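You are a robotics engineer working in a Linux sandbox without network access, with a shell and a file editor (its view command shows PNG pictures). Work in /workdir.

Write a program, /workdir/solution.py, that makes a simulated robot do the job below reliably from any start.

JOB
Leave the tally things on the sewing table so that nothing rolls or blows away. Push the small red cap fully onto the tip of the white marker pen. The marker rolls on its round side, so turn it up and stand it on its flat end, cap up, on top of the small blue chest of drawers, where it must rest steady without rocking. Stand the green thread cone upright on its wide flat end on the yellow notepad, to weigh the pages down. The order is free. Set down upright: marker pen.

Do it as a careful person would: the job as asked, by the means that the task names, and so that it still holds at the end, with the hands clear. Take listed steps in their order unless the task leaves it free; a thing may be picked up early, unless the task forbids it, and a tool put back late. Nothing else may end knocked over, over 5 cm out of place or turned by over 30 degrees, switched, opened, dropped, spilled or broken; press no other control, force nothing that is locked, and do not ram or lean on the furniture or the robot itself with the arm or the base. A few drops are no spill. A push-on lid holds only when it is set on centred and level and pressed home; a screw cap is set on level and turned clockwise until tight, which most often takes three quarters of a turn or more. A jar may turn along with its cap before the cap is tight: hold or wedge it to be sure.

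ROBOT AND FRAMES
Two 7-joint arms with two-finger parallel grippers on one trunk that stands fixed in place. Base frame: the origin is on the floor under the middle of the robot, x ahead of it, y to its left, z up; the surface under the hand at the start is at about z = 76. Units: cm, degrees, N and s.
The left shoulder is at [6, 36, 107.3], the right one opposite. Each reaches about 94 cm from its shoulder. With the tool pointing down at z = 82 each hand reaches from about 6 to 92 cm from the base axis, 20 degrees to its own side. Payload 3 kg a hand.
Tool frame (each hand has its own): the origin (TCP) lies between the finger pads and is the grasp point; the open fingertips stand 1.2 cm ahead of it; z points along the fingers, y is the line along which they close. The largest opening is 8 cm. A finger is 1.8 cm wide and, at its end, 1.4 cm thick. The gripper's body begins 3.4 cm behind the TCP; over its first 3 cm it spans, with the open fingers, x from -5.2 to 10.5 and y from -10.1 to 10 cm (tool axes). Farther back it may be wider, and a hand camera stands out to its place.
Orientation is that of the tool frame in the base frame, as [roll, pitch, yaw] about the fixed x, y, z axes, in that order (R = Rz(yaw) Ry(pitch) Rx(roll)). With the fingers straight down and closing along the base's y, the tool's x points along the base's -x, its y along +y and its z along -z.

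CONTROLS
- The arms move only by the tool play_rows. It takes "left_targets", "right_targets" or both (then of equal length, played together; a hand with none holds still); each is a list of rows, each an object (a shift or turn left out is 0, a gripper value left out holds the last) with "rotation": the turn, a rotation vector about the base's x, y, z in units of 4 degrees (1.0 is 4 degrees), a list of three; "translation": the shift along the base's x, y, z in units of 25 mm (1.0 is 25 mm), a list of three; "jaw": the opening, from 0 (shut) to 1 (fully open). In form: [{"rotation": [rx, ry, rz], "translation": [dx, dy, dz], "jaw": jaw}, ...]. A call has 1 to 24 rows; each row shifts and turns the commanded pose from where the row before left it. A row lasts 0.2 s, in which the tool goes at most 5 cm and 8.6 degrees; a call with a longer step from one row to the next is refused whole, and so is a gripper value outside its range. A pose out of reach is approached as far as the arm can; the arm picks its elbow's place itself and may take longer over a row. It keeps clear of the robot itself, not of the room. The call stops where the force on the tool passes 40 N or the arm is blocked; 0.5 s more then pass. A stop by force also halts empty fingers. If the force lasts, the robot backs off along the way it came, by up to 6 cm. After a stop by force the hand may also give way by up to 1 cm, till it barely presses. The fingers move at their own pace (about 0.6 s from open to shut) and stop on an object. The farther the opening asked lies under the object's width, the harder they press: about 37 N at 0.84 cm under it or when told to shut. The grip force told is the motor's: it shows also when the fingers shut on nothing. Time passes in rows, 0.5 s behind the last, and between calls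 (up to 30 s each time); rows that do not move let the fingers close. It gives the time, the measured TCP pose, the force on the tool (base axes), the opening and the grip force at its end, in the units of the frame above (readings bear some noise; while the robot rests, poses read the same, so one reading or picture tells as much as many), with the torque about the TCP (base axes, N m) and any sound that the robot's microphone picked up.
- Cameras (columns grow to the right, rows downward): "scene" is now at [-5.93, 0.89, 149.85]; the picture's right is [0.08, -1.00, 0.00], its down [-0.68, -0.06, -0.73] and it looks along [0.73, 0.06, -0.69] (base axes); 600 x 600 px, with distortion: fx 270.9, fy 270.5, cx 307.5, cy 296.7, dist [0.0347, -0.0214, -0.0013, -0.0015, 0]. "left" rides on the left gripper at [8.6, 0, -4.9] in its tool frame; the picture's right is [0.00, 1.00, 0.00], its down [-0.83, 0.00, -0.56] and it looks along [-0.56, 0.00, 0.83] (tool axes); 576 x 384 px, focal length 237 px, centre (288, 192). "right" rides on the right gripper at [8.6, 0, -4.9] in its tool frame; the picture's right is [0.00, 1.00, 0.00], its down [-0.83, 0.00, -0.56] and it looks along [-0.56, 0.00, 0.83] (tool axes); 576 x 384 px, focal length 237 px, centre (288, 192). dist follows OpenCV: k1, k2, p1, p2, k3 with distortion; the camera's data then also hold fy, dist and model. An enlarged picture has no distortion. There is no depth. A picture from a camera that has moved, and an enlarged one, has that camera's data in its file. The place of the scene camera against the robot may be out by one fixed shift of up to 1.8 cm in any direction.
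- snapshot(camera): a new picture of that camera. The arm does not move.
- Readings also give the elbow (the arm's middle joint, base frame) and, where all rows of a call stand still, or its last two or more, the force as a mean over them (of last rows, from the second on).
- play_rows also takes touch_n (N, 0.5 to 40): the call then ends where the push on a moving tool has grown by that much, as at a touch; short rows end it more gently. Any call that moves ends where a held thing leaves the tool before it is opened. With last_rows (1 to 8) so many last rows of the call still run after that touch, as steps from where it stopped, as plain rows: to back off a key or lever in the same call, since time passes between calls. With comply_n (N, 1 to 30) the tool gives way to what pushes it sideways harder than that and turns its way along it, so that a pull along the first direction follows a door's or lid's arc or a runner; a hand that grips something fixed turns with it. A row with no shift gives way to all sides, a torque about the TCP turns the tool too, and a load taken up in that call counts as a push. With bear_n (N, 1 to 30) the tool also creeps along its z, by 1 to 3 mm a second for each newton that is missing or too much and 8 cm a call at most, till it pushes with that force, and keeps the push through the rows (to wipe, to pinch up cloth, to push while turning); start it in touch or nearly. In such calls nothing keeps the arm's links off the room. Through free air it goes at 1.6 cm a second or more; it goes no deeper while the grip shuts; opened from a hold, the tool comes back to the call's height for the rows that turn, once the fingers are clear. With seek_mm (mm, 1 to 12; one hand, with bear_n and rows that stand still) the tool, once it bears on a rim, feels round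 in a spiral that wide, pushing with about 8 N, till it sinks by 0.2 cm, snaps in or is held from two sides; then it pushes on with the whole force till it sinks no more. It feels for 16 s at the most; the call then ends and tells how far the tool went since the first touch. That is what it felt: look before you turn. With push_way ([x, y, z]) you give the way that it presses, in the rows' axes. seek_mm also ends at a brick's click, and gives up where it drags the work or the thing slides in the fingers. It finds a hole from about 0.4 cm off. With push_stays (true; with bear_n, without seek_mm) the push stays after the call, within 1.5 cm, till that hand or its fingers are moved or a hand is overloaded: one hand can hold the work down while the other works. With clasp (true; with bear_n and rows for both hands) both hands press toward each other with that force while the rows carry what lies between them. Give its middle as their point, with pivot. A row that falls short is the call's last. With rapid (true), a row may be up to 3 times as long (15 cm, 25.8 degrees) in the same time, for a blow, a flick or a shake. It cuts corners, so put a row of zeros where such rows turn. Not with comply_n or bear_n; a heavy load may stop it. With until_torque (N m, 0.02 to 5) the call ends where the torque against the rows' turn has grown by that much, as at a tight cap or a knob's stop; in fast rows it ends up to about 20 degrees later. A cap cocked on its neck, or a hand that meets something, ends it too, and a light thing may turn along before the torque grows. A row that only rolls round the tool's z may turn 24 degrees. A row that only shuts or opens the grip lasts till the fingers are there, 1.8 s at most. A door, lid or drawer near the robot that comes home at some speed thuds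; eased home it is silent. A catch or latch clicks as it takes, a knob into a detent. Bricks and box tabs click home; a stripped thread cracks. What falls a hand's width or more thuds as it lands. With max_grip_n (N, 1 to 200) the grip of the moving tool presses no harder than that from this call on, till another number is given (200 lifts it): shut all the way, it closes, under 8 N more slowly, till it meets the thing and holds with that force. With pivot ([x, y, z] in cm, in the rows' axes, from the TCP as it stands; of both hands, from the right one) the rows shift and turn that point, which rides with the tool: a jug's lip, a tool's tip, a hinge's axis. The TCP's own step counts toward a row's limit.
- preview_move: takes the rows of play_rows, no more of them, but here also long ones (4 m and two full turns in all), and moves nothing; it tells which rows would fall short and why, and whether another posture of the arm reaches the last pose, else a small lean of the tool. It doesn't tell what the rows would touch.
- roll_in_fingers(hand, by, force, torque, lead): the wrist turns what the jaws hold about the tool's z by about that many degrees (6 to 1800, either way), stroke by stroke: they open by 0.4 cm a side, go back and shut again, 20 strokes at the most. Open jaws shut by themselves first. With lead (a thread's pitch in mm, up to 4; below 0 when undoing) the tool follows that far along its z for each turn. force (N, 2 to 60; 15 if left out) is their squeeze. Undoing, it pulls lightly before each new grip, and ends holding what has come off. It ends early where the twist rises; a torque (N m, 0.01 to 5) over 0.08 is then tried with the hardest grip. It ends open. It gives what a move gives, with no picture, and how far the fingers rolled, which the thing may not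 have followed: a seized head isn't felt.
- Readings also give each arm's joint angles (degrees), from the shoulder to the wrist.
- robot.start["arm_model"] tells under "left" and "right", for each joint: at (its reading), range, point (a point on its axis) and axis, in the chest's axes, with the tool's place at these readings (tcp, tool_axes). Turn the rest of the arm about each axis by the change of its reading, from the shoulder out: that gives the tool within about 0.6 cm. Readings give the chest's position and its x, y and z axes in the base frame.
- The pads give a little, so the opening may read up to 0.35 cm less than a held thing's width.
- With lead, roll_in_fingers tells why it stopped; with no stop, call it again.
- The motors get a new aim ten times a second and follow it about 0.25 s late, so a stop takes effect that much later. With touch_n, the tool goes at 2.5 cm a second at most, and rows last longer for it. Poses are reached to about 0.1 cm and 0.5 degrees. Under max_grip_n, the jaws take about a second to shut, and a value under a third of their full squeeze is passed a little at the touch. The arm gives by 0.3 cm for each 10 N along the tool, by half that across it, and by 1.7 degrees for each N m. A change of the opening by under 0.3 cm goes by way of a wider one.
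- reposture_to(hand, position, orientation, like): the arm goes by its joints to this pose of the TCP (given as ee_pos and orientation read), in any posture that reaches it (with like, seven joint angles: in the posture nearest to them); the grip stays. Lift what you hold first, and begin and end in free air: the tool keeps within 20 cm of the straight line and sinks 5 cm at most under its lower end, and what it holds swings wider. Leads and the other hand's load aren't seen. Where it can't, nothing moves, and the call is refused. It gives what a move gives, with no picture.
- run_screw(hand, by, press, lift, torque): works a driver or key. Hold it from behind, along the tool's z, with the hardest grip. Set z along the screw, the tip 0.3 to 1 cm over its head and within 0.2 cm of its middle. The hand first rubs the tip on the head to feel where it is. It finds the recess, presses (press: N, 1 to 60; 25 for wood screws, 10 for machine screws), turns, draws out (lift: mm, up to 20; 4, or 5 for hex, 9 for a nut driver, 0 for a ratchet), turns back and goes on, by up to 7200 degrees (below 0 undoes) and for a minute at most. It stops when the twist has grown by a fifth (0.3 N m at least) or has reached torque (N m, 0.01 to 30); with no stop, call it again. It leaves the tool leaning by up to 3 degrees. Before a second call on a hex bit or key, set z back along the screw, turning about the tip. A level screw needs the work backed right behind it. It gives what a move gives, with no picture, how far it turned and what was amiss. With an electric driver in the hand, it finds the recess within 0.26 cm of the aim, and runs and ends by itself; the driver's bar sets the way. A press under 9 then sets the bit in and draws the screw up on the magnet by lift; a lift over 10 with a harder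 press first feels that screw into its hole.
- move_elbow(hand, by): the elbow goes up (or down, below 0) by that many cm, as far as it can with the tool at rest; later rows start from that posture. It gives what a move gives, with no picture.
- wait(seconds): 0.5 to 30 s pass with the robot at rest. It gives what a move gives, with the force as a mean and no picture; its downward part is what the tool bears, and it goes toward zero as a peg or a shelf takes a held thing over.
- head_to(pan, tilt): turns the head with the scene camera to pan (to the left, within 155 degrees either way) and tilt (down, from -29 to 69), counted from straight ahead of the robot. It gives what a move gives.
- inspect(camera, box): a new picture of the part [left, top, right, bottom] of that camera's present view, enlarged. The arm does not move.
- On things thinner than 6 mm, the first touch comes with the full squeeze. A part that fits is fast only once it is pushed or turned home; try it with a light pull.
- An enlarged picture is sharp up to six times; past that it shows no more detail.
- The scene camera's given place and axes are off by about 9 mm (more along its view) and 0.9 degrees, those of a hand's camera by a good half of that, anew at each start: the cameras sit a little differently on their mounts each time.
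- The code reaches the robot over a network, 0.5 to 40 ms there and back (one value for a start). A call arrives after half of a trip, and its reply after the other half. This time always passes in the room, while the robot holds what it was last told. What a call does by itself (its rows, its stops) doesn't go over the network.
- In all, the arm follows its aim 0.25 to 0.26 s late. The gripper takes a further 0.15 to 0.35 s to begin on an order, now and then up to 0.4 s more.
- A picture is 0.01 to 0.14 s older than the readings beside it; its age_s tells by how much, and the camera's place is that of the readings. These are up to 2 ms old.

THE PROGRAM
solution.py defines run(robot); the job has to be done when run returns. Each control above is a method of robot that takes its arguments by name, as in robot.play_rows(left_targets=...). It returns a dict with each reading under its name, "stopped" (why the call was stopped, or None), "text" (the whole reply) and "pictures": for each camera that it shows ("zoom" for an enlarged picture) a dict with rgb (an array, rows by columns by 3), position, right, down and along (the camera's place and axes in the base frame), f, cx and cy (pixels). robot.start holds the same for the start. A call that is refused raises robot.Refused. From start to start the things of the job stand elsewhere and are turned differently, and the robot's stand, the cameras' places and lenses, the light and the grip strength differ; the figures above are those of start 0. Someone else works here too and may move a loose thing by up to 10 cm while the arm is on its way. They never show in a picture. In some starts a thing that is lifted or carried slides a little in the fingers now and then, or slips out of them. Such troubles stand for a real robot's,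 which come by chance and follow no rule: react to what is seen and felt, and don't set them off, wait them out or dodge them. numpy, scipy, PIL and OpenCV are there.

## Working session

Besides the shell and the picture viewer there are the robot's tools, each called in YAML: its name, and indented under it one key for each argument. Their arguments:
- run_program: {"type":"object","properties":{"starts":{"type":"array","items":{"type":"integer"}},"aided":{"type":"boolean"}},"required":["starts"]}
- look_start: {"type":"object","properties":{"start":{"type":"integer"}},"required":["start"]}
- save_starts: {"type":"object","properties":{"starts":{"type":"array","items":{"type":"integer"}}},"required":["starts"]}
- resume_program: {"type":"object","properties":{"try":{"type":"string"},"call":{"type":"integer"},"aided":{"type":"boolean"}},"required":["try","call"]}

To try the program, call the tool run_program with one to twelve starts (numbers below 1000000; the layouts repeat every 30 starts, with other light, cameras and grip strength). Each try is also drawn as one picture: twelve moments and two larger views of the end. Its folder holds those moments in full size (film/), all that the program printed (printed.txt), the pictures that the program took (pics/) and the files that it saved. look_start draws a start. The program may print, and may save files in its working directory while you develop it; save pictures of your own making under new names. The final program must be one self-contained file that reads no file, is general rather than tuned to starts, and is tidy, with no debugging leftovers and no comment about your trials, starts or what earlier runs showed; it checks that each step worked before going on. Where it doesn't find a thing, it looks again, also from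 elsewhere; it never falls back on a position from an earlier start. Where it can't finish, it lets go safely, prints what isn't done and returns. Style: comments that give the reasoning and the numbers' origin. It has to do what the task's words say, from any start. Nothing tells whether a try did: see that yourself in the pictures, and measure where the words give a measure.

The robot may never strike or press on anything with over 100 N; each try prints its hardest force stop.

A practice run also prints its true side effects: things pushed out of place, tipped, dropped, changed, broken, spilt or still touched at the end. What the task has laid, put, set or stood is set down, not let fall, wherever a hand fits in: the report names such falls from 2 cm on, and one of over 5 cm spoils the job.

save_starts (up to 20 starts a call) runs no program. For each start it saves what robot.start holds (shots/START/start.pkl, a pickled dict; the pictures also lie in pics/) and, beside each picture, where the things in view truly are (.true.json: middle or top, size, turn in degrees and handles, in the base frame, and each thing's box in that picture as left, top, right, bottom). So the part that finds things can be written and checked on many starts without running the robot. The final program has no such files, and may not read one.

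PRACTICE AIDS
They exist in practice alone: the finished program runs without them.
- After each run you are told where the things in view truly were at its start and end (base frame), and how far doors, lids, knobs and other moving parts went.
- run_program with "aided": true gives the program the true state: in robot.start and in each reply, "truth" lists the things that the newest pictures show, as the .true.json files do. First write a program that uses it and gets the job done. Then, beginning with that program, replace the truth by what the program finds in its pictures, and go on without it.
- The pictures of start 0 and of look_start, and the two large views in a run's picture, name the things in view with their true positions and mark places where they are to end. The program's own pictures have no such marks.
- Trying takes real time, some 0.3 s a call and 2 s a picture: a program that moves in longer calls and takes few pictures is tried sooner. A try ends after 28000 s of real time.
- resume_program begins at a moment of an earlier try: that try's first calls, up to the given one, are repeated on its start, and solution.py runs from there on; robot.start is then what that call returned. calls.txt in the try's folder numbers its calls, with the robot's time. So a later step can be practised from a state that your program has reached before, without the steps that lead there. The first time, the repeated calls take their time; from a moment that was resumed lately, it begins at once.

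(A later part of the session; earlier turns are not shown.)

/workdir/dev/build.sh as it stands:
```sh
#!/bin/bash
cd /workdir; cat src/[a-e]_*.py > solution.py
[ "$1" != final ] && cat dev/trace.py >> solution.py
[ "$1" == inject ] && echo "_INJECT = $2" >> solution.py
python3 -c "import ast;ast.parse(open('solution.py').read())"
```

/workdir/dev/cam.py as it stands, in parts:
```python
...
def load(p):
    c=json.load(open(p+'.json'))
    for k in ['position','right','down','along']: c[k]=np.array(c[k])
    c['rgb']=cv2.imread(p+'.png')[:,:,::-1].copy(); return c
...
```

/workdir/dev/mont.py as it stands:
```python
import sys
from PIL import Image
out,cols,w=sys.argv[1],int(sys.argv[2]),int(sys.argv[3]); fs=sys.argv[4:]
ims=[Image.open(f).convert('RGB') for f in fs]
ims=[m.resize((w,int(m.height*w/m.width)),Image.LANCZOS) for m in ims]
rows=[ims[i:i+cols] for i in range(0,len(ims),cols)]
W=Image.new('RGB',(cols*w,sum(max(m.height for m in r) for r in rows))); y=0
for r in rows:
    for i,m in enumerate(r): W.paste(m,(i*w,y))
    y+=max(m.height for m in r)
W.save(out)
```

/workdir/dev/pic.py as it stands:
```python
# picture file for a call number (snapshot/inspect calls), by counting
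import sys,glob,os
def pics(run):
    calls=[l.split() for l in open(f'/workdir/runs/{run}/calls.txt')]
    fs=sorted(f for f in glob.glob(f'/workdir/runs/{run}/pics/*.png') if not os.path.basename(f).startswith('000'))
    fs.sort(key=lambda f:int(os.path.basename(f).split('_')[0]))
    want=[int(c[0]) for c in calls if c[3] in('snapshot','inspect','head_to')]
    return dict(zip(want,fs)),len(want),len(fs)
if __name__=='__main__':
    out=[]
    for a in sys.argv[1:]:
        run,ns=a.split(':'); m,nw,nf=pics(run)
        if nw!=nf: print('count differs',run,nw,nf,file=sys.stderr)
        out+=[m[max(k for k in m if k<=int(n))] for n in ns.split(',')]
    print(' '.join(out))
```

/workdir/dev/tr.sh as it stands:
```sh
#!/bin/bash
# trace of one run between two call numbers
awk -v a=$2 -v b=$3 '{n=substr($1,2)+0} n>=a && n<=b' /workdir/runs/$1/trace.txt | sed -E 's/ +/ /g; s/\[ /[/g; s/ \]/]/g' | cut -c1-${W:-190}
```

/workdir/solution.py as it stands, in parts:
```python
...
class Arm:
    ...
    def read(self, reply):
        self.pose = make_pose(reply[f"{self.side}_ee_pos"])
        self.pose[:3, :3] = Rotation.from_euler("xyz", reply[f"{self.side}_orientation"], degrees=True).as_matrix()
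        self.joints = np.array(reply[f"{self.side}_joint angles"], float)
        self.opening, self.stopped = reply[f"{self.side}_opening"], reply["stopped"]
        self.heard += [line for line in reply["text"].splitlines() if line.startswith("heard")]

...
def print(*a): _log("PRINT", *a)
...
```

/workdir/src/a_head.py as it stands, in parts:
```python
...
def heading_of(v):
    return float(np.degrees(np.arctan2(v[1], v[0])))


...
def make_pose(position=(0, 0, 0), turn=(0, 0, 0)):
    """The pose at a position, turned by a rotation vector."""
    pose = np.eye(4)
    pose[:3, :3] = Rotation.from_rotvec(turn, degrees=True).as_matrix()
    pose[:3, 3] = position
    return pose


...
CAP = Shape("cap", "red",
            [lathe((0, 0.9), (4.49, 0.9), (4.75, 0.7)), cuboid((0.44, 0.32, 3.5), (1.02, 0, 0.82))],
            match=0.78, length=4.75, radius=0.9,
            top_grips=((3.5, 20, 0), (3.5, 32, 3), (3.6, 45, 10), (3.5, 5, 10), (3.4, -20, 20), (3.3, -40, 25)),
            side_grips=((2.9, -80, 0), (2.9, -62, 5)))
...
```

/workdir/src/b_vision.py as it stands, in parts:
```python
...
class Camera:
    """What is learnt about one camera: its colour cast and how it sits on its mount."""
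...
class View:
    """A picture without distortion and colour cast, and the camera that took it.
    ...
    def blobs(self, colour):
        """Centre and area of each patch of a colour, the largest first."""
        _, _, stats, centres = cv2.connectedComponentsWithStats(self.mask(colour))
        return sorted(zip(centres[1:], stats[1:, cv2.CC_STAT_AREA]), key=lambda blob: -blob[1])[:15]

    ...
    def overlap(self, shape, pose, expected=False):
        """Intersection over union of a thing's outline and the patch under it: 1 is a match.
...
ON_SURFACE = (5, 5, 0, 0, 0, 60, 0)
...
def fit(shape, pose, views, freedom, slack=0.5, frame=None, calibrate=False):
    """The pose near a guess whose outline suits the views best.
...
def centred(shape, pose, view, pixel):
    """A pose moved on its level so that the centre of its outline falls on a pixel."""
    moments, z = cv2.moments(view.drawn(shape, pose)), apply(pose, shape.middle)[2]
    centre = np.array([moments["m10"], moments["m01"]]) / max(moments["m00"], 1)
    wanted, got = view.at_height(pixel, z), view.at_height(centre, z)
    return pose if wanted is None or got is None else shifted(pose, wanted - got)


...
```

```bash
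cd /workdir && dev/tr.sh 039_start349 66 112 | cut -c1-170; python3 dev/mont.py /tmp/m.png 3 500 $(python3 dev/pic.py 039_start349:94,100,104)
```

```text
[67 77s] sight cap left [57.57 15.64 76.] z[0. 0. 1.] h-103 iou 0.93 seen 0.97 
[68 79s] go left [53.73 14.38 93.68] z[0.25 0.09 -0.96] h-162 [67. 5. -42. 139. -16. 27. 58.] 2.2s
[70 79s] sight cap left [56.87 15.03 76.] z[0. 0. 1.] h-79 iou 0.94 seen 0.98 
[71 81s] go left [56.86 15.02 87.1] z[-0. -0.01 -1.] h157 [49. 20. -26. 127. 16. 36. -11.] 1.4s
[73 81s] sight cap left [57.65 15.73 76.] z[0. 0. 1.] h-102 iou 0.86 seen 0.97 
[73 81s] mount [-0.64 0.29 1.39 -0.47 0.16 0.16]
[74 85s] go left [59.52 12.7 108.98] z[0.23 -0.1 -0.97] h157 [52. -2. -28. 122. -2. 45. 1.] 2.2s
[76 85s] sight chest left [72.08 7.44 76.] z[0. 0. 1.] h75 iou 0.99 seen 1.01 
[77 87s] go left [54.08 24.64 88.5] z[0.26 -0.07 -0.96] h167 [46. 8. -30. 148. 20. 10. -15.] 1.3s
[80 87s] sight marker left [66.89 29.27 76.9] z[-0.82 -0.57 0.] h-145 iou 0.91 seen 1.00 
[82 96s] go left [60.08 25.4 85.06] z[0.2 0.02 -0.98] h-175 [46. 23. -31. 134. 24. 17. 0.] 1.3s
[84 96s] sight marker left [66.88 29.21 76.9] z[-0.82 -0.57 0.] h-145 iou 0.95 seen 1.00 
[87 97s] sight marker left [66.88 29.24 76.9] z[-0.82 -0.57 0.] h-145 iou 0.95 seen 1.00 
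[88 100s] feel 4.0 False [61.57 25.72 78.87] goal [61.54 25.68 78.72] F [-0.2 1. 0.6] [36. 33. -20. 128. 31. 11. -6.]
[89 102s] feel 4.0 False [61.8 25.75 77.53] goal [61.79 25.7 77.55] F [-0.1 0.9 0.] [34. 35. -19. 127. 32. 10. -7.]
[91 106s] PRINT take marker left grip 78 open 1.63 N 21.2
[92 106s] load marker [-6.17 -0.21 1.91] z[0.98 0. -0.2] h19 tilt 90.2 open 1.63 iou 0.97 
[95 109s] load marker [-6.15 -0.18 1.92] z[0.98 0. -0.2] h18 tilt 90.1 open 1.63 iou 0.97 
[96 114s] PRINT carry stop 2.5 True [62.15 24.15 83.49] goal [63.23 18.34 94.36] F [-0.6 -0.7 -0.8] [40. 27. -26. 128. 29. 18. 4.]
[96 114s] PRINT Trying again: the left arm met something on its way
[97 115s] feel 4.0 False [62.13 24.25 85.51] goal [62.15 24.15 85.49] F [-1.2 -0.7 -0.3] [42. 24. -28. 129. 27. 21. 6.]
[98 117s] go left [62.16 24.18 85.51] z[0.16 -0.1 -0.98] h168 [32. 22. -18. 128. 27. 22. -22.] 1.7s
[100 117s] load marker [-6.19 -0.17 1.91] z[0.98 0. -0.2] h19 tilt 88.8 open 1.63 iou 0.95 
[102 132s] go left [71.68 7.98 97.7] z[0.32 -0.93 -0.2] h-69 [15. 30. -3. 107. 107. 62. 43.] 15.8s
[103 132s] sight chest left [72.01 7.38 76.] z[0. 0. 1.] h74 iou 0.87 seen 0.14 
[106 132s] load marker [-5.77 -0.15 0.98] z[0.99 -0. -0.11] h32 tilt 4.9 open 1.63 iou 0.82 
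[109 137s] load marker [-5.89 -0.14 0.86] z[1. -0. -0.09] h38 tilt 1.5 open 1.63 iou 0.83 
[111 143s] feel 2.0 True [71.91 7.63 94.61] goal [71.86 7.61 92.92] F [0.7 -0.5 0.8] [12. 36. -1. 106. 112. 68. 36.]
```

View /workdir/runs/039_start349/film.png

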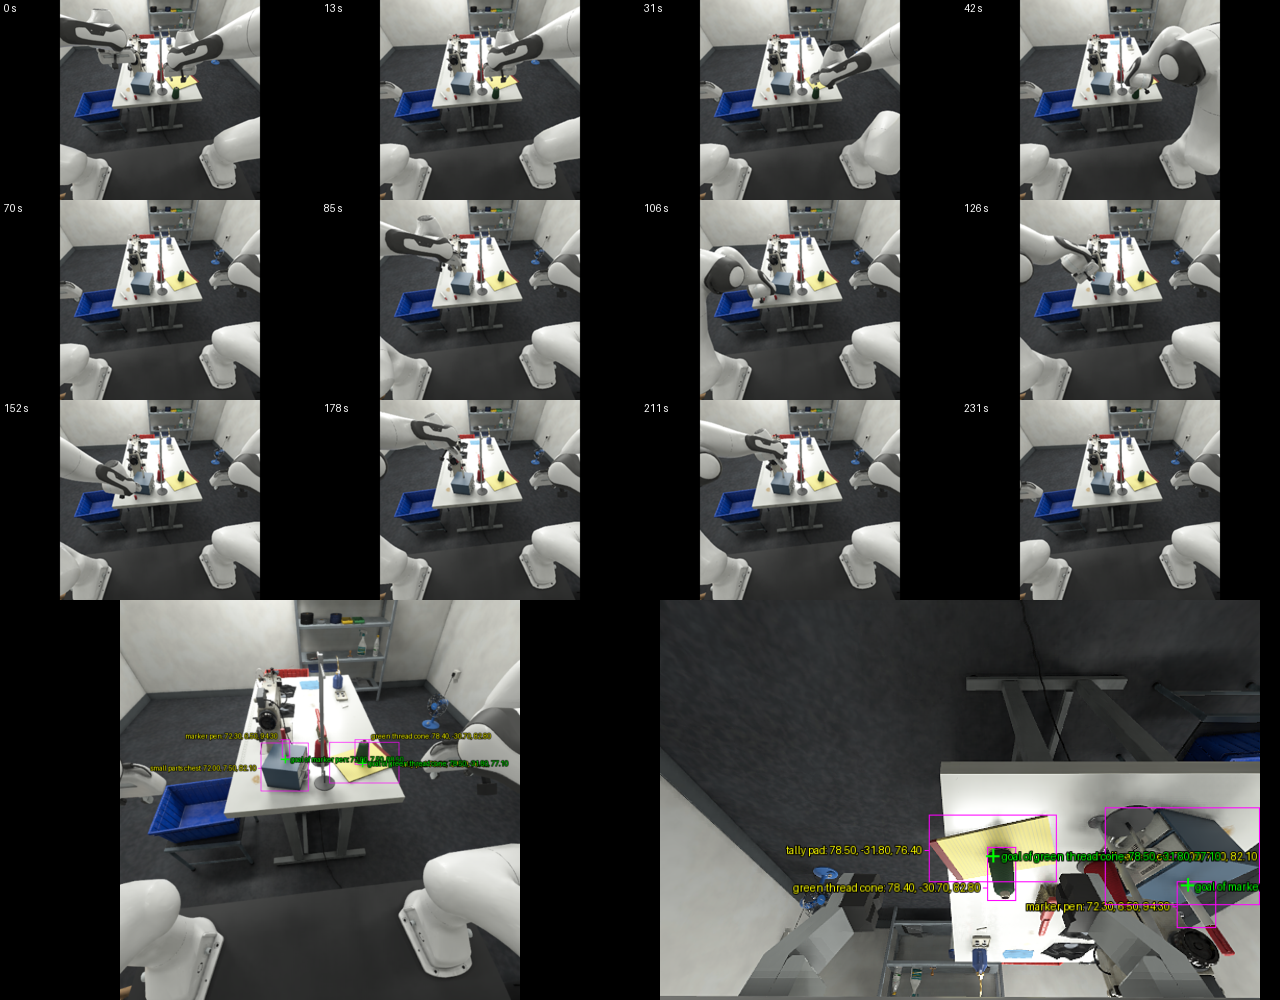

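```bash
cd /workdir && dev/build.sh final && cp -r src src_v3 && wc -l solution.py && tail -3 solution.py && grep -nE "truth|open\(|_INJECT|trace|TODO|start [0-9]|trial|earlier run|import " solution.py; awk 'length>120' solution.py | wc -l; python3 -m pyflakes solution.py 2>&1 | head; python3 - <<'E'
import re,ast
s=open('/workdir/solution.py').read(); t=ast.parse(s)
names=set()
for n in ast.walk(t):
    if isinstance(n,(ast.FunctionDef,ast.ClassDef)): names.add(n.name)
    if isinstance(n,ast.Name) and n.id.isupper(): names.add(n.id)
    if isinstance(n,ast.Attribute) and isinstance(n.ctx,ast.Store): names.add(n.attr)
print('used once:',[n for n in names if len(re.findall(r'\b'+n+r'\b',s))<2])
E
md5sum solution.py
```

```text
1571 solution.py
    with contextlib.suppress(*job.troubles):
        job.room.park(job.arm)
    print("Not done: " + "; ".join(undone) if undone else "Done.")
8:import contextlib
9:import itertools
11:import cv2
12:import numpy as np
13:from scipy.ndimage import binary_fill_holes, map_coordinates
14:from scipy.optimize import least_squares
15:from scipy.spatial.transform import Rotation
0
python3.13: No module named pyflakes
used once: []
07c79b5bcf0b18f24625def9d6a72148  solution.py
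```

run_program:
  starts: [354,355,356,357,358,359,404,409,412,425,431,446]
  aided: false

```text
start 354: the program ran to its end; ended at 220 s after 177 calls; force stops 0; side effects: none; picture: runs/040_start354/film.png
truly, at the start (base frame, cm): marker pen middle [61.9, 30.9, 76.9], turned 124.0 degrees; small parts chest middle [81.3, 24.4, 82.1], turned 153.0 degrees; green thread cone middle [57.0, -34.8, 82.0], turned -105.0 degrees; tally pad middle [77.0, -24.8, 76.4], turned -16.0 degrees; marker cap middle [58.0, 19.8, 78.3], turned 180.0 degrees; red thread cone middle [73.5, -4.0, 89.0], turned 180.0 degrees; upper parts drawer middle [80.7, 24.7, 83.7], slid to 0.0 (shut 0.0, open 11.0); handwheel middle [88.3, 19.5, 96.2], turned to 0.0 degrees (shut 0.0, open 360.0); bobbin winder latch middle [93.3, 16.9, 102.0], turned to -35.0 degrees (shut -35.0, open 10.0); lower parts drawer middle [80.7, 24.7, 77.9], slid to 0.0 (shut 0.0, open 11.0); bobbin winder spindle middle [96.5, 17.4, 101.4], turned to 0.0 degrees (shut 0.0, open 360.0)
truly, at the end (base frame, cm): marker pen middle [79.7, 25.1, 94.3], turned -55.0 degrees; small parts chest middle [81.3, 24.4, 82.1], turned 153.0 degrees; green thread cone middle [76.9, -26.0, 82.8], turned -88.0 degrees; tally pad middle [77.0, -24.8, 76.4], turned -16.0 degrees
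truly, parts that move: upper parts drawer slides from 0 (shut) to 110 (open) mm: 0 at the start, 0 to 0 on the way, 0 at the end; handwheel turns from 0 (shut) to 360 (open) degrees: 0 at the start, 0 to 0 on the way, 0 at the end; bobbin winder latch turns from -35 (shut) to 10 (open) degrees: -35 at the start, -35 to -35 on the way, -35 at the end; lower parts drawer slides from 0 (shut) to 110 (open) mm: 0 at the start, 0 to 0 on the way, 0 at the end; bobbin winder spindle turns from 0 (shut) to 360 (open) degrees: 0 at the start, 0 to 0 on the way, 0 at the end; stitch length dial turns from -105 (shut) to 105 (open) degrees: -15 at the start, -15 to -15 on the way, -15 at the end; reverse lever turns from 0 (shut) to 25 (open) degrees: -0 at the start, -0 to -0 on the way, -0 at the end; speed dial turns from -90 (shut) to 90 (open) degrees: 0 at the start, 0 to 0 on the way, 0 at the end
Trying again: the views of the cone disagree
Done.

start 355: the program ran to its end; ended at 245 s after 201 calls; force stops 0; side effects: none; picture: runs/040_start355/film.png
truly, at the start (base frame, cm): marker pen middle [66.9, 30.9, 76.9], turned 124.0 degrees; small parts chest middle [85.1, 29.2, 82.1], turned -170.0 degrees; green thread cone middle [62.2, -28.8, 82.0], turned -103.0 degrees; tally pad middle [83.0, -26.0, 76.4], turned -90.0 degrees; marker cap middle [63.0, 19.8, 78.3], turned 180.0 degrees; upper parts drawer middle [84.4, 29.0, 83.7], slid to 0.0 (shut 0.0, open 11.0); lower parts drawer middle [84.4, 29.0, 77.9], slid to 0.0 (shut 0.0, open 11.0); handwheel middle [93.3, 19.5, 96.2], turned to 0.0 degrees (shut 0.0, open 360.0); red thread cone middle [78.5, -4.0, 89.0], turned 180.0 degrees; stitch length dial middle [101.5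, 25.6, 92.8], turned to -15.0 degrees (shut -105.0, open 105.0); reverse lever middle [101.3, 26.0, 86.8], turned to -0.0 degrees (shut 0.0, open 25.0)
truly, at the end (base frame, cm): marker pen middle [84.8, 29.2, 94.3], turned -111.0 degrees; small parts chest middle [85.1, 29.2, 82.1], turned -170.0 degrees; green thread cone middle [82.2, -26.1, 82.8], turned -118.0 degrees; tally pad middle [83.0, -26.0, 76.4], turned -90.0 degrees
truly, parts that move: upper parts drawer slides from 0 (shut) to 110 (open) mm: 0 at the start, 0 to 0 on the way, 0 at the end; lower parts drawer slides from 0 (shut) to 110 (open) mm: 0 at the start, 0 to 0 on the way, 0 at the end; handwheel turns from 0 (shut) to 360 (open) degrees: 0 at the start, 0 to 0 on the way, 0 at the end; stitch length dial turns from -105 (shut) to 105 (open) degrees: -15 at the start, -15 to -15 on the way, -15 at the end; reverse lever turns from 0 (shut) to 25 (open) degrees: -0 at the start, -0 to -0 on the way, -0 at the end; speed dial turns from -90 (shut) to 90 (open) degrees: 0 at the start, 0 to 0 on the way, 0 at the end; bobbin winder latch turns from -35 (shut) to 10 (open) degrees: -35 at the start, -35 to -35 on the way, -35 at the end; bobbin winder spindle turns from 0 (shut) to 360 (open) degrees: 0 at the start, 0 to 0 on the way, 0 at the end
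Trying again: the cone has moved
Done.

start 356: the program ran to its end; ended at 216 s after 167 calls; force stops 0; side effects: none; picture: runs/040_start356/film.png
truly, at the start (base frame, cm): marker pen middle [66.9, 35.9, 76.9], turned 124.0 degrees; small parts chest middle [83.5, 15.7, 82.1], turned 98.0 degrees; green thread cone middle [61.6, -9.2, 82.0], turned 38.0 degrees; tally pad middle [82.2, -23.4, 76.4], turned -174.0 degrees; red thread cone middle [78.5, 1.0, 89.0], turned 180.0 degrees; marker cap middle [63.0, 24.8, 78.3], turned 180.0 degrees
truly, at the end (base frame, cm): marker pen middle [83.8, 15.5, 94.3], turned -74.0 degrees; small parts chest middle [83.5, 15.7, 82.1], turned 98.0 degrees; green thread cone middle [82.6, -22.0, 82.8], turned -7.0 degrees; tally pad middle [82.2, -23.4, 76.4], turned -174.0 degrees
truly, parts that move: upper parts drawer slides from 0 (shut) to 110 (open) mm: 0 at the start, 0 to 0 on the way, 0 at the end; lower parts drawer slides from 0 (shut) to 110 (open) mm: 0 at the start, 0 to 0 on the way, 0 at the end; handwheel turns from 0 (shut) to 360 (open) degrees: 0 at the start, 0 to 0 on the way, 0 at the end; stitch length dial turns from -105 (shut) to 105 (open) degrees: -15 at the start, -15 to -15 on the way, -15 at the end; reverse lever turns from 0 (shut) to 25 (open) degrees: -0 at the start, -0 to -0 on the way, -0 at the end; bobbin winder latch turns from -35 (shut) to 10 (open) degrees: -35 at the start, -35 to -35 on the way, -35 at the end; bobbin winder spindle turns from 0 (shut) to 360 (open) degrees: 0 at the start, 0 to 0 on the way, 0 at the end; needle lamp switch turns from -40 (shut) to 40 (open) degrees: -40 at the start, -40 to -40 on the way, -40 at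 the end
Trying again: the right arm met something on its way
Done.

start 357: the program ran to its end; ended at 300 s after 241 calls; force stops 0; side effects: none; picture: runs/040_start357/film.png
truly, at the start (base frame, cm): marker pen middle [61.8, 30.9, 76.9], turned 124.0 degrees; small parts chest middle [78.4, 25.6, 82.1], turned -90.0 degrees; green thread cone middle [62.3, -14.0, 82.0], turned -25.0 degrees; tally pad middle [79.9, -20.4, 76.4], turned 3.0 degrees; red thread cone middle [73.5, -4.0, 89.0], turned -180.0 degrees; marker cap middle [58.0, 19.8, 78.3], turned -180.0 degrees; handwheel middle [88.3, 19.5, 96.2], turned to 0.0 degrees (shut 0.0, open 360.0); upper parts drawer middle [78.4, 24.9, 83.7], slid to 0.0 (shut 0.0, open 11.0); bobbin winder latch middle [93.3, 16.9, 102.0], turned to -35.0 degrees (shut -35.0, open 10.0); spare presser foot middle [75.2, 23.6, 78.1], turned -90.0 degrees
truly, at the end (base frame, cm): marker pen middle [77.3, 26.7, 94.3], turned 145.0 degrees; small parts chest middle [78.4, 25.6, 82.1], turned -90.0 degrees; green thread cone middle [80.6, -21.5, 82.8], turned -4.0 degrees; tally pad middle [79.9, -20.4, 76.4], turned 3.0 degrees
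truly, parts that move: handwheel turns from 0 (shut) to 360 (open) degrees: 0 at the start, 0 to 0 on the way, 0 at the end; upper parts drawer slides from 0 (shut) to 110 (open) mm: 0 at the start, 0 to 0 on the way, 0 at the end; bobbin winder latch turns from -35 (shut) to 10 (open) degrees: -35 at the start, -35 to -35 on the way, -35 at the end; lower parts drawer slides from 0 (shut) to 110 (open) mm: 0 at the start, 0 to 0 on the way, 0 at the end; stitch length dial turns from -105 (shut) to 105 (open) degrees: -15 at the start, -15 to -15 on the way, -15 at the end; reverse lever turns from 0 (shut) to 25 (open) degrees: -0 at the start, -0 to -0 on the way, -0 at the end; speed dial turns from -90 (shut) to 90 (open) degrees: 0 at the start, 0 to 0 on the way, 0 at the end; bobbin winder spindle turns from 0 (shut) to 360 (open) degrees: 0 at the start, 0 to 0 on the way, 0 at the end
Trying again: the marker slipped out of the fingers
Trying again: the marker is not where it was
Trying again: the marker was in an awkward place and had to be moved first
Done.

start 358: the program ran to its end; ended at 240 s after 187 calls; force stops 0; side effects: none; picture: runs/040_start358/film.png
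truly, at the start (base frame, cm): marker pen middle [61.9, 30.9, 76.9], turned 124.0 degrees; small parts chest middle [77.3, 14.7, 82.1], turned -88.0 degrees; green thread cone middle [55.8, -32.6, 82.0], turned -38.0 degrees; tally pad middle [73.4, -26.1, 76.4], turned -176.0 degrees; red thread cone middle [73.5, -4.0, 89.0], turned 180.0 degrees; marker cap middle [58.0, 19.8, 78.3], turned 180.0 degrees; handwheel middle [88.3, 19.5, 96.2], turned to 0.0 degrees (shut 0.0, open 360.0); upper parts drawer middle [77.3, 13.9, 83.7], slid to 0.0 (shut 0.0, open 11.0); bobbin winder latch middle [93.3, 16.9, 102.0], turned to -35.0 degrees (shut -35.0, open 10.0); bobbin winder spindle middle [96.5, 17.4, 101.4], turned to 0.0 degrees (shut 0.0, open 360.0); lower parts drawer middle [77.3, 13.9, 77.9], slid to 0.0 (shut 0.0, open 11.0); stitch length dial middle [96.5, 25.6, 92.8], turned to -15.0 degrees (shut -105.0, open 105.0)
truly, at the end (base frame, cm): marker pen middle [77.3, 14.8, 94.3], turned -86.0 degrees; small parts chest middle [77.3, 14.7, 82.1], turned -88.0 degrees; green thread cone middle [73.6, -24.8, 82.8], turned 4.0 degrees; tally pad middle [73.4, -26.1, 76.4], turned -176.0 degrees
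truly, parts that move: handwheel turns from 0 (shut) to 360 (open) degrees: 0 at the start, 0 to 0 on the way, 0 at the end; upper parts drawer slides from 0 (shut) to 110 (open) mm: 0 at the start, 0 to 0 on the way, 0 at the end; bobbin winder latch turns from -35 (shut) to 10 (open) degrees: -35 at the start, -35 to -35 on the way, -35 at the end; bobbin winder spindle turns from 0 (shut) to 360 (open) degrees: 0 at the start, 0 to 0 on the way, 0 at the end; lower parts drawer slides from 0 (shut) to 110 (open) mm: 0 at the start, 0 to 0 on the way, 0 at the end; stitch length dial turns from -105 (shut) to 105 (open) degrees: -15 at the start, -15 to -15 on the way, -15 at the end; reverse lever turns from 0 (shut) to 25 (open) degrees: -0 at the start, -0 to -0 on the way, -0 at the end; speed dial turns from -90 (shut) to 90 (open) degrees: 0 at the start, 0 to 0 on the way, 0 at the end
Trying again: the marker slipped out of the fingers
Done.

start 359: the program ran to its end; ended at 342 s after 251 calls; force stops 0; side effects: none; picture: runs/040_start359/film.png
truly, at the start (base frame, cm): marker pen middle [61.9, 25.9, 76.9], turned 124.0 degrees; small parts chest middle [80.5, 18.0, 82.1], turned -85.0 degrees; green thread cone middle [57.0, -36.2, 82.0], turned 29.0 degrees; tally pad middle [89.4, -31.9, 76.4], turned -6.0 degrees; red thread cone middle [73.5, -9.0, 89.0], turned 180.0 degrees; marker cap middle [58.0, 14.8, 78.3], turned 180.0 degrees; handwheel middle [88.3, 14.5, 96.2], turned to 0.0 degrees (shut 0.0, open 360.0); upper parts drawer middle [80.6, 17.2, 83.7], slid to 0.0 (shut 0.0, open 11.0); bobbin winder latch middle [93.3, 11.9, 102.0], turned to -35.0 degrees (shut -35.0, open 10.0); lower parts drawer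 middle [80.6, 17.2, 77.9], slid to 0.0 (shut 0.0, open 11.0); stitch length dial middle [96.5, 20.6, 92.8], turned to -15.0 degrees (shut -105.0, open 105.0)
truly, at the end (base frame, cm): marker pen middle [80.1, 19.5, 94.3], turned -90.0 degrees; small parts chest middle [80.5, 18.0, 82.1], turned -85.0 degrees; green thread cone middle [87.2, -32.9, 82.8], turned 47.0 degrees; tally pad middle [89.4, -31.9, 76.4], turned -6.0 degrees
truly, parts that move: handwheel turns from 0 (shut) to 360 (open) degrees: 0 at the start, 0 to 0 on the way, 0 at the end; upper parts drawer slides from 0 (shut) to 110 (open) mm: 0 at the start, 0 to 0 on the way, 0 at the end; bobbin winder latch turns from -35 (shut) to 10 (open) degrees: -35 at the start, -35 to -35 on the way, -35 at the end; lower parts drawer slides from 0 (shut) to 110 (open) mm: 0 at the start, 0 to 0 on the way, 0 at the end; stitch length dial turns from -105 (shut) to 105 (open) degrees: -15 at the start, -15 to -15 on the way, -15 at the end; reverse lever turns from 0 (shut) to 25 (open) degrees: -0 at the start, -0 to -0 on the way, -0 at the end; speed dial turns from -90 (shut) to 90 (open) degrees: 0 at the start, 0 to 0 on the way, 0 at the end; bobbin winder spindle turns from 0 (shut) to 360 (open) degrees: 0 at the start, 0 to 0 on the way, 0 at the end
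Trying again: the views of the cap disagree
Trying again: the views of the cap disagree
Trying again: the views of the cap disagree
Trying again: the views of the cap disagree
Trying again: the views of the cap disagree
Done.

start 404: the program ran to its end; ended at 246 s after 194 calls; force stops 0; side effects: none; picture: runs/040_start404/film.png
truly, at the start (base frame, cm): marker pen middle [18.3, 69.1, 76.9], turned 169.0 degrees; small parts chest middle [38.7, 61.9, 82.1], turned -128.0 degrees; green thread cone middle [58.3, 23.3, 82.0], turned -122.0 degrees; tally pad middle [76.5, 42.9, 76.4], turned -21.0 degrees; handwheel middle [45.1, 79.7, 96.2], turned to 0.0 degrees (shut 0.0, open 360.0); marker cap middle [23.5, 58.6, 78.3], turned -135.0 degrees
truly, at the end (base frame, cm): marker pen middle [38.2, 63.1, 94.3], turned -38.0 degrees; small parts chest middle [38.7, 61.9, 82.1], turned -128.0 degrees; green thread cone middle [76.2, 41.7, 82.8], turned -132.0 degrees; tally pad middle [76.5, 42.9, 76.4], turned -21.0 degrees; marker cap middle [38.3, 63.0, 99.3], turned -162.0 degrees; red thread cone middle [51.3, 52.7, 89.0], turned -135.0 degrees; upper parts drawer middle [38.2, 61.3, 83.7], slid to 0.0 (shut 0.0, open 11.0); handwheel middle [45.1, 79.7, 96.2], turned to 0.0 degrees (shut 0.0, open 360.0)
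truly, parts that move: handwheel turns from 0 (shut) to 360 (open) degrees: 0 at the start, 0 to 0 on the way, 0 at the end; upper parts drawer slides from 0 (shut) to 110 (open) mm: 0 at the start, 0 to 0 on the way, 0 at the end; lower parts drawer slides from 0 (shut) to 110 (open) mm: 0 at the start, 0 to 0 on the way, 0 at the end; stitch length dial turns from -105 (shut) to 105 (open) degrees: -15 at the start, -15 to -15 on the way, -15 at the end; reverse lever turns from 0 (shut) to 25 (open) degrees: -0 at the start, -0 to -0 on the way, -0 at the end; speed dial turns from -90 (shut) to 90 (open) degrees: 0 at the start, 0 to 0 on the way, 0 at the end; bobbin winder latch turns from -35 (shut) to 10 (open) degrees: -35 at the start, -35 to -35 on the way, -35 at the end; bobbin winder spindle turns from 0 (shut) to 360 (open) degrees: 0 at the start, 0 to 0 on the way, 0 at the end
Done.

start 409: the program ran to its end; ended at 215 s after 176 calls; force stops 0; side effects: none; picture: runs/040_start409/film.png
truly, at the start (base frame, cm): marker pen middle [61.9, 25.9, 76.9], turned 124.0 degrees; small parts chest middle [71.9, 7.6, 82.1], turned -106.0 degrees; green thread cone middle [56.6, -20.9, 82.0], turned -180.0 degrees; tally pad middle [78.5, -31.8, 76.4], turned -160.0 degrees; marker cap middle [58.0, 14.8, 78.3], turned 180.0 degrees; handwheel middle [88.3, 14.5, 96.2], turned to 0.0 degrees (shut 0.0, open 360.0); upper parts drawer middle [71.7, 6.9, 83.7], slid to 0.0 (shut 0.0, open 11.0); red thread cone middle [73.5, -9.0, 89.0], turned 180.0 degrees; speed dial middle [93.9, 18.5, 103.7], turned to 0.0 degrees (shut -90.0, open 90.0); bobbin winder latch middle [93.3, 11.9, 102.0], turned to -35.0 degrees (shut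 -35.0, open 10.0); lower parts drawer middle [71.7, 6.9, 77.9], slid to 0.0 (shut 0.0, open 11.0); stitch length dial middle [96.5, 20.6, 92.8], turned to -15.0 degrees (shut -105.0, open 105.0); bobbin winder spindle middle [96.5, 12.4, 101.4], turned to 0.0 degrees (shut 0.0, open 360.0); reverse lever middle [96.3, 21.0, 86.8], turned to -0.0 degrees (shut 0.0, open 25.0)
truly, at the end (base frame, cm): marker pen middle [71.0, 8.3, 94.3], turned -116.0 degrees; small parts chest middle [71.9, 7.6, 82.1], turned -106.0 degrees; green thread cone middle [78.3, -30.6, 82.8], turned -132.0 degrees; tally pad middle [78.5, -31.8, 76.4], turned -160.0 degrees
truly, parts that move: handwheel turns from 0 (shut) to 360 (open) degrees: 0 at the start, 0 to 0 on the way, 0 at the end; upper parts drawer slides from 0 (shut) to 110 (open) mm: 0 at the start, 0 to 0 on the way, 0 at the end; speed dial turns from -90 (shut) to 90 (open) degrees: 0 at the start, 0 to 0 on the way, 0 at the end; bobbin winder latch turns from -35 (shut) to 10 (open) degrees: -35 at the start, -35 to -35 on the way, -35 at the end; lower parts drawer slides from 0 (shut) to 110 (open) mm: 0 at the start, 0 to 0 on the way, 0 at the end; stitch length dial turns from -105 (shut) to 105 (open) degrees: -15 at the start, -15 to -15 on the way, -15 at the end; bobbin winder spindle turns from 0 (shut) to 360 (open) degrees: 0 at the start, 0 to 0 on the way, 0 at the end; reverse lever turns from 0 (shut) to 25 (open) degrees: -0 at the start, -0 to -0 on the way, -0 at the end
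Trying again: the cone has moved
Done.

start 412: the program ran to its end; ended at 367 s after 258 calls; force stops 0; side effects: none; picture: runs/040_start412/film.png
truly, at the start (base frame, cm): marker pen middle [61.9, 30.9, 76.9], turned 124.0 degrees; small parts chest middle [71.1, 12.9, 82.1], turned 165.0 degrees; green thread cone middle [57.4, -26.6, 82.0], turned 175.0 degrees; tally pad middle [96.3, -30.5, 76.4], turned 89.0 degrees; red thread cone middle [73.5, -4.0, 89.0], turned 180.0 degrees; marker cap middle [58.0, 19.8, 78.3], turned 180.0 degrees; upper parts drawer middle [70.4, 13.1, 83.7], slid to 0.0 (shut 0.0, open 11.0); lower parts drawer middle [70.4, 13.1, 77.9], slid to 0.0 (shut 0.0, open 11.0); handwheel middle [88.3, 19.5, 96.2], turned to 0.0 degrees (shut 0.0, open 360.0); bobbin winder latch middle [93.3, 16.9, 102.0], turned to -35.0 degrees (shut -35.0, open 10.0)
truly, at the end (base frame, cm): marker pen middle [70.7, 13.0, 94.3], turned 22.0 degrees; small parts chest middle [71.1, 12.9, 82.1], turned 165.0 degrees; green thread cone middle [93.5, -30.3, 82.8], turned -162.0 degrees; tally pad middle [96.3, -30.5, 76.4], turned 89.0 degrees
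truly, parts that move: upper parts drawer slides from 0 (shut) to 110 (open) mm: 0 at the start, 0 to 0 on the way, 0 at the end; lower parts drawer slides from 0 (shut) to 110 (open) mm: 0 at the start, 0 to 0 on the way, 0 at the end; handwheel turns from 0 (shut) to 360 (open) degrees: 0 at the start, 0 to 0 on the way, 0 at the end; bobbin winder latch turns from -35 (shut) to 10 (open) degrees: -35 at the start, -35 to -35 on the way, -35 at the end; stitch length dial turns from -105 (shut) to 105 (open) degrees: -15 at the start, -15 to -15 on the way, -15 at the end; reverse lever turns from 0 (shut) to 25 (open) degrees: -0 at the start, -0 to -0 on the way, -0 at the end; speed dial turns from -90 (shut) to 90 (open) degrees: 0 at the start, 0 to 0 on the way, 0 at the end; bobbin winder spindle turns from 0 (shut) to 360 (open) degrees: 0 at the start, 0 to 0 on the way, 0 at the end
Trying again: the right arm met something on its way
Trying again: the marker slipped out of the fingers
Trying again: the marker was in an awkward place and had to be moved first
Trying again: the marker slipped out of the fingers
Done.

start 425: the program ran to its end; ended at 247 s after 194 calls; force stops 0; side effects: none; picture: runs/040_start425/film.png
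truly, at the start (base frame, cm): marker pen middle [61.9, 25.9, 76.9], turned 124.0 degrees; small parts chest middle [70.5, 8.1, 82.1], turned -1.0 degrees; green thread cone middle [60.0, -22.6, 82.0], turned -90.0 degrees; tally pad middle [85.7, -32.7, 76.4], turned 71.0 degrees; red thread cone middle [73.5, -9.0, 89.0], turned 180.0 degrees; marker cap middle [58.0, 14.8, 78.3], turned 180.0 degrees; handwheel middle [88.3, 14.5, 96.2], turned to 0.0 degrees (shut 0.0, open 360.0); bobbin winder latch middle [93.3, 11.9, 102.0], turned to -35.0 degrees (shut -35.0, open 10.0)
truly, at the end (base frame, cm): marker pen middle [70.5, 8.3, 94.3], turned -126.0 degrees; small parts chest middle [70.5, 8.1, 82.1], turned -2.0 degrees; green thread cone middle [87.0, -32.7, 82.8], turned -73.0 degrees; tally pad middle [85.7, -32.7, 76.4], turned 71.0 degrees
truly, parts that move: handwheel turns from 0 (shut) to 360 (open) degrees: 0 at the start, 0 to 0 on the way, 0 at the end; bobbin winder latch turns from -35 (shut) to 10 (open) degrees: -35 at the start, -35 to -35 on the way, -35 at the end; lower parts drawer slides from 0 (shut) to 110 (open) mm: 0 at the start, 0 to 0 on the way, 0 at the end; upper parts drawer slides from 0 (shut) to 110 (open) mm: 0 at the start, 0 to 0 on the way, 0 at the end; stitch length dial turns from -105 (shut) to 105 (open) degrees: -15 at the start, -15 to -15 on the way, -15 at the end; reverse lever turns from 0 (shut) to 25 (open) degrees: -0 at the start, -0 to -0 on the way, -0 at the end; speed dial turns from -90 (shut) to 90 (open) degrees: 0 at the start, 0 to 0 on the way, 0 at the end; bobbin winder spindle turns from 0 (shut) to 360 (open) degrees: 0 at the start, 0 to 0 on the way, 0 at the end
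Trying again: the cone has moved
Trying again: the left arm met something on its way
Done.

start 431: the program ran to its end; ended at 210 s after 159 calls; force stops 0; side effects: none; picture: runs/040_start431/film.png
truly, at the start (base frame, cm): marker pen middle [61.9, 35.9, 76.9], turned 124.0 degrees; small parts chest middle [74.0, 19.0, 82.1], turned 180.0 degrees; green thread cone middle [55.8, -31.6, 82.0], turned -108.0 degrees; tally pad middle [86.9, -19.5, 76.4], turned -79.0 degrees; marker cap middle [58.0, 24.8, 78.3], turned 180.0 degrees; red thread cone middle [73.5, 1.0, 89.0], turned 180.0 degrees; upper parts drawer middle [73.3, 19.0, 83.7], slid to 0.0 (shut 0.0, open 11.0); lower parts drawer middle [73.3, 19.0, 77.9], slid to 0.0 (shut 0.0, open 11.0); handwheel middle [88.3, 24.5, 96.2], turned to 0.0 degrees (shut 0.0, open 360.0)
truly, at the end (base frame, cm): marker pen middle [73.5, 18.9, 94.3], turned -100.0 degrees; small parts chest middle [74.0, 19.0, 82.1], turned 180.0 degrees; green thread cone middle [86.1, -19.6, 82.8], turned -86.0 degrees; tally pad middle [86.9, -19.5, 76.4], turned -79.0 degrees
truly, parts that move: upper parts drawer slides from 0 (shut) to 110 (open) mm: 0 at the start, 0 to 0 on the way, 0 at the end; lower parts drawer slides from 0 (shut) to 110 (open) mm: 0 at the start, 0 to 0 on the way, 0 at the end; handwheel turns from 0 (shut) to 360 (open) degrees: 0 at the start, 0 to 0 on the way, 0 at the end; stitch length dial turns from -105 (shut) to 105 (open) degrees: -15 at the start, -15 to -15 on the way, -15 at the end; reverse lever turns from 0 (shut) to 25 (open) degrees: -0 at the start, -0 to -0 on the way, -0 at the end; bobbin winder latch turns from -35 (shut) to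 10 (open) degrees: -35 at the start, -35 to -35 on the way, -35 at the end; speed dial turns from -90 (shut) to 90 (open) degrees: 0 at the start, 0 to 0 on the way, 0 at the end; bobbin winder spindle turns from 0 (shut) to 360 (open) degrees: 0 at the start, 0 to 0 on the way, 0 at the end
Done.

start 446: the program ran to its end; ended at 206 s after 160 calls; force stops 0; side effects: none; picture: runs/040_start446/film.png
truly, at the start (base frame, cm): marker pen middle [66.9, 35.9, 76.9], turned 124.0 degrees; small parts chest middle [83.5, 15.7, 82.1], turned 98.0 degrees; green thread cone middle [61.6, -9.2, 82.0], turned 38.0 degrees; tally pad middle [82.2, -23.4, 76.4], turned -174.0 degrees; red thread cone middle [78.5, 1.0, 89.0], turned 180.0 degrees; marker cap middle [63.0, 24.8, 78.3], turned 180.0 degrees
truly, at the end (base frame, cm): marker pen middle [83.2, 15.5, 94.3], turned -74.0 degrees; small parts chest middle [83.5, 15.7, 82.1], turned 98.0 degrees; green thread cone middle [82.3, -22.0, 82.8], turned 74.0 degrees; tally pad middle [82.2, -23.4, 76.4], turned -174.0 degrees
truly, parts that move: upper parts drawer slides from 0 (shut) to 110 (open) mm: 0 at the start, 0 to 0 on the way, 0 at the end; lower parts drawer slides from 0 (shut) to 110 (open) mm: 0 at the start, 0 to 0 on the way, 0 at the end; handwheel turns from 0 (shut) to 360 (open) degrees: 0 at the start, 0 to 0 on the way, 0 at the end; bobbin winder latch turns from -35 (shut) to 10 (open) degrees: -35 at the start, -35 to -35 on the way, -35 at the end; stitch length dial turns from -105 (shut) to 105 (open) degrees: -15 at the start, -15 to -15 on the way, -15 at the end; reverse lever turns from 0 (shut) to 25 (open) degrees: -0 at the start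, -0 to -0 on the way, -0 at the end; speed dial turns from -90 (shut) to 90 (open) degrees: 0 at the start, 0 to 0 on the way, 0 at the end; bobbin winder spindle turns from 0 (shut) to 360 (open) degrees: 0 at the start, 0 to 0 on the way, 0 at the end
Done.
```

```bash
cd /workdir && python3 - <<'E'
import sys; sys.path.insert(0,'dev')
from pic import pics
m,nw,nf=pics('040_start359'); print(nw,nf)
print([(k,v.split('/')[-1][4:-4]) for k,v in m.items() if 55<k<100])
E
```

```text
146 146
[(56, 'left'), (57, 'zoom'), (59, 'left'), (60, 'zoom'), (62, 'left'), (63, 'zoom'), (65, 'left'), (66, 'zoom'), (70, 'left'), (71, 'zoom'), (72, 'zoom'), (74, 'left'), (75, 'zoom'), (77, 'left'), (78, 'zoom'), (79, 'zoom'), (81, 'left'), (82, 'zoom'), (83, 'zoom'), (84, 'zoom'), (88, 'left'), (89, 'zoom'), (90, 'zoom'), (92, 'left'), (93, 'zoom'), (95, 'left'), (96, 'zoom'), (97, 'zoom'), (99, 'left')]
```

```bash
cd /workdir && python3 dev/mont.py /tmp/m.png 4 400 $(python3 dev/pic.py 040_start359:56,59,62,65,57,60,63,66,71,75,78,82)
```

```text
(no output)
```

View /tmp/m.png

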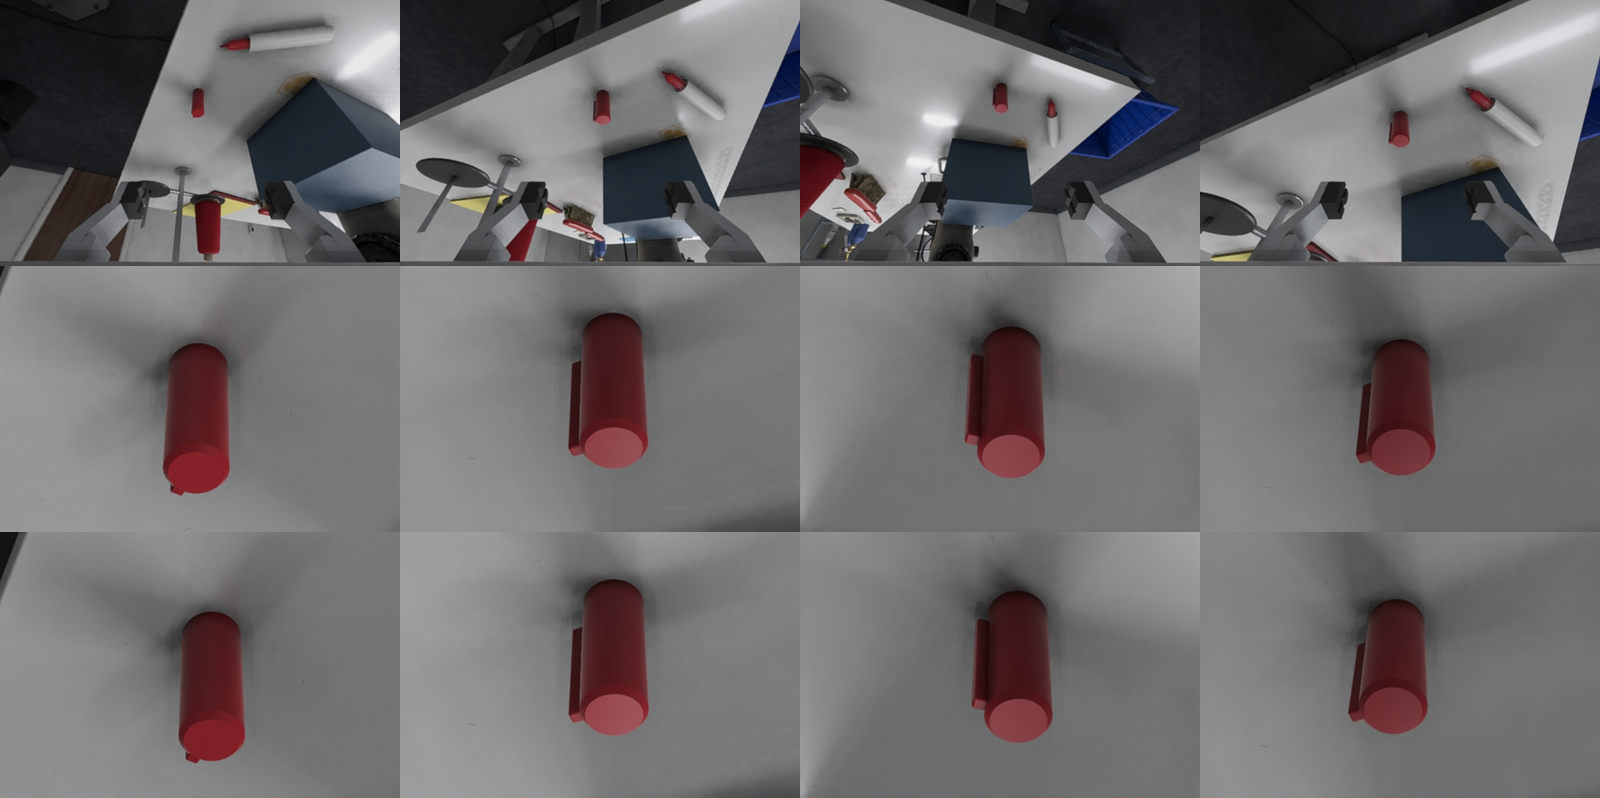

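```bash
cd /workdir && cat > /tmp/cal.py <<'E'
import sys,json,cv2,numpy as np
sys.path.insert(0,'/workdir/dev')
from pic import pics
src=''.join(open(f'/workdir/src/{n}.py').read() for n in ('a_head','b_vision','c_motion'))
exec(src)
np.set_printoptions(precision=2,suppress=True,linewidth=200)
run='040_start359'
m=pics(run)[0]
def pic(f):
    j=json.load(open(f[:-4]+'.json')); j['rgb']=cv2.imread(f)[...,::-1].copy(); return j
cam=Camera(pic(f'/workdir/runs/{run}/pics/000_left.png'))
for calls in ((57,60,63,66),(71,75,78,82)):
  for h in (0,90,180,270):
    cam.mount=np.zeros(6)
    views=[View(pic(m[c]),cam) for c in calls]
    pose=make_pose((58,14.8,76),(0,0,h)); line=[]
    for v in views:
        pose=centred(CAP,pose,v,v.blobs('red')[0][0])
        pose=fit(CAP,pose,[v],ON_SURFACE); line.append(f"{pose[:2,3]} h{heading_of(pose[:3,0]):.0f} {v.overlap(CAP,pose):.2f}")
    print(' | '.join(line))
    p=fit(CAP,pose,views,ON_SURFACE,slack=1,calibrate=True)
    print('   ->',p[:3,3],heading_of(p[:3,0]),cam.mount,np.array([v.overlap(CAP,p,True) for v in views]))
E
python3 /tmp/cal.py
```

```text
[58.69 14.92] h-20 0.88 | [58.31 15.33] h-25 0.88 | [58.12 15.48] h-36 0.89 | [58.07 15.4 ] h-28 0.87
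   -> [58.03 15.03 76.  ] -52.28020511918504 [-0.47 -0.12 -1.48 -0.36  0.05 -0.29] [0.96 0.9  0.94 0.9 ]
[58.69 14.92] h92 0.89 | [58.38 15.17] h115 0.88 | [58.28 15.37] h114 0.83 | [58.05 15.4 ] h124 0.87
   -> [58.03 15.03 76.  ] 125.28528287149256 [-0.46 -0.12 -1.47 -0.34  0.   -0.26] [0.97 0.9  0.8  0.91]
[58.62 14.89] h-163 0.80 | [58.58 15.25] h-155 0.89 | [58.12 15.48] h-155 0.87 | [58.07 15.41] h-168 0.87
   -> [58.03 15.03 76.  ] -144.92646317742816 [-0.5  -0.12 -1.47 -0.35  0.13 -0.27] [0.86 0.93 0.89 0.91]
[58.69 14.92] h-90 0.89 | [58.3  15.34] h-72 0.90 | [58.33 15.57] h-81 0.88 | [58.07 15.41] h-70 0.87
   -> [58.03 15.03 76.  ] -87.91936455097868 [-0.49 -0.15 -1.52 -0.44  0.09 -0.31] [0.98 0.98 0.98 0.98]
[58.69 14.94] h-18 0.89 | [58.29 15.32] h-34 0.87 | [58.13 15.47] h-35 0.89 | [58.03 15.42] h-56 0.86
   -> [58.05 15.03 76.  ] -88.04718356064339 [-0.35 -0.06 -1.49 -0.31 -0.3  -0.02] [0.98 0.98 0.98 0.98]
[58.69 14.93] h93 0.90 | [58.36 15.17] h115 0.88 | [58.3  15.36] h114 0.83 | [58.03 15.42] h123 0.87
   -> [58.05 15.03 76.  ] 124.57408167721113 [-0.33 -0.04 -1.45 -0.23 -0.36 -0.02] [0.97 0.9  0.8  0.91]
[58.61 14.9 ] h-161 0.80 | [58.56 15.24] h-155 0.88 | [58.13 15.47] h-154 0.87 | [58.03 15.42] h170 0.87
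   -> [58.05 15.03 76.  ] -143.9919496027916 [-0.37 -0.03 -1.43 -0.21 -0.25 -0.04] [0.86 0.93 0.89 0.9 ]
[58.69 14.93] h-87 0.89 | [58.28 15.33] h-72 0.90 | [58.33 15.56] h-80 0.88 | [58.04 15.43] h-70 0.87
   -> [58.05 15.03 76.  ] -88.06276164508083 [-0.35 -0.06 -1.49 -0.31 -0.3  -0.02] [0.98 0.98 0.98 0.98]
```

```bash
cd /workdir && python3 - <<'E'
import glob,re,numpy as np
np.set_printoptions(precision=2,suppress=True,linewidth=200)
M={}
for f in glob.glob('runs/0[23]*/trace.txt'):
    st=f.split('/')[1].split('start')[1]
    ms=[tuple(map(float,m.split())) for m in re.findall(r'mount \[(.*?)\]',open(f).read())]
    if ms: M[st]=set(ms)
A=np.array([m for s in M.values() for m in s]); print(A.shape, A.std(0), abs(A).max(0)); print(np.sort(A[:,2])[[0,1,2,3,4,5,-6,-5,-4,-3,-2,-1]])
E
grep -n "calibrate" src/*.py
```

```text
(154, 6) [0.31 0.34 0.62 0.32 0.39 0.29] [1.08 0.97 1.51 1.09 1.36 0.9 ]
[-1.51 -1.49 -1.46 -1.38 -1.34 -1.24  0.84  0.88  0.91  1.11  1.22  1.39]
src/b_vision.py:193:def fit(shape, pose, views, freedom, slack=0.5, frame=None, calibrate=False):
src/b_vision.py:197:    With calibrate, the mount of the camera that took the views is fitted along with it.
src/b_vision.py:203:    spread = np.r_[np.take(freedom, free), MOUNT_SPREAD if calibrate else ()]
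src/b_vision.py:211:        if calibrate:
src/d_room.py:266:    def calibrate(self, arm, shape):
src/d_room.py:274:        pose = fit(shape, pose, views, freedom_at_rest(shape, pose), slack=1, calibrate=True)
src/e_job.py:281:        """Stands a thing on the chest or the pad; the camera is first calibrated on a landmark."""
src/e_job.py:286:            room.calibrate(arm, landmark)
src/e_job.py:351:            room.calibrate(arm, CAP)
```

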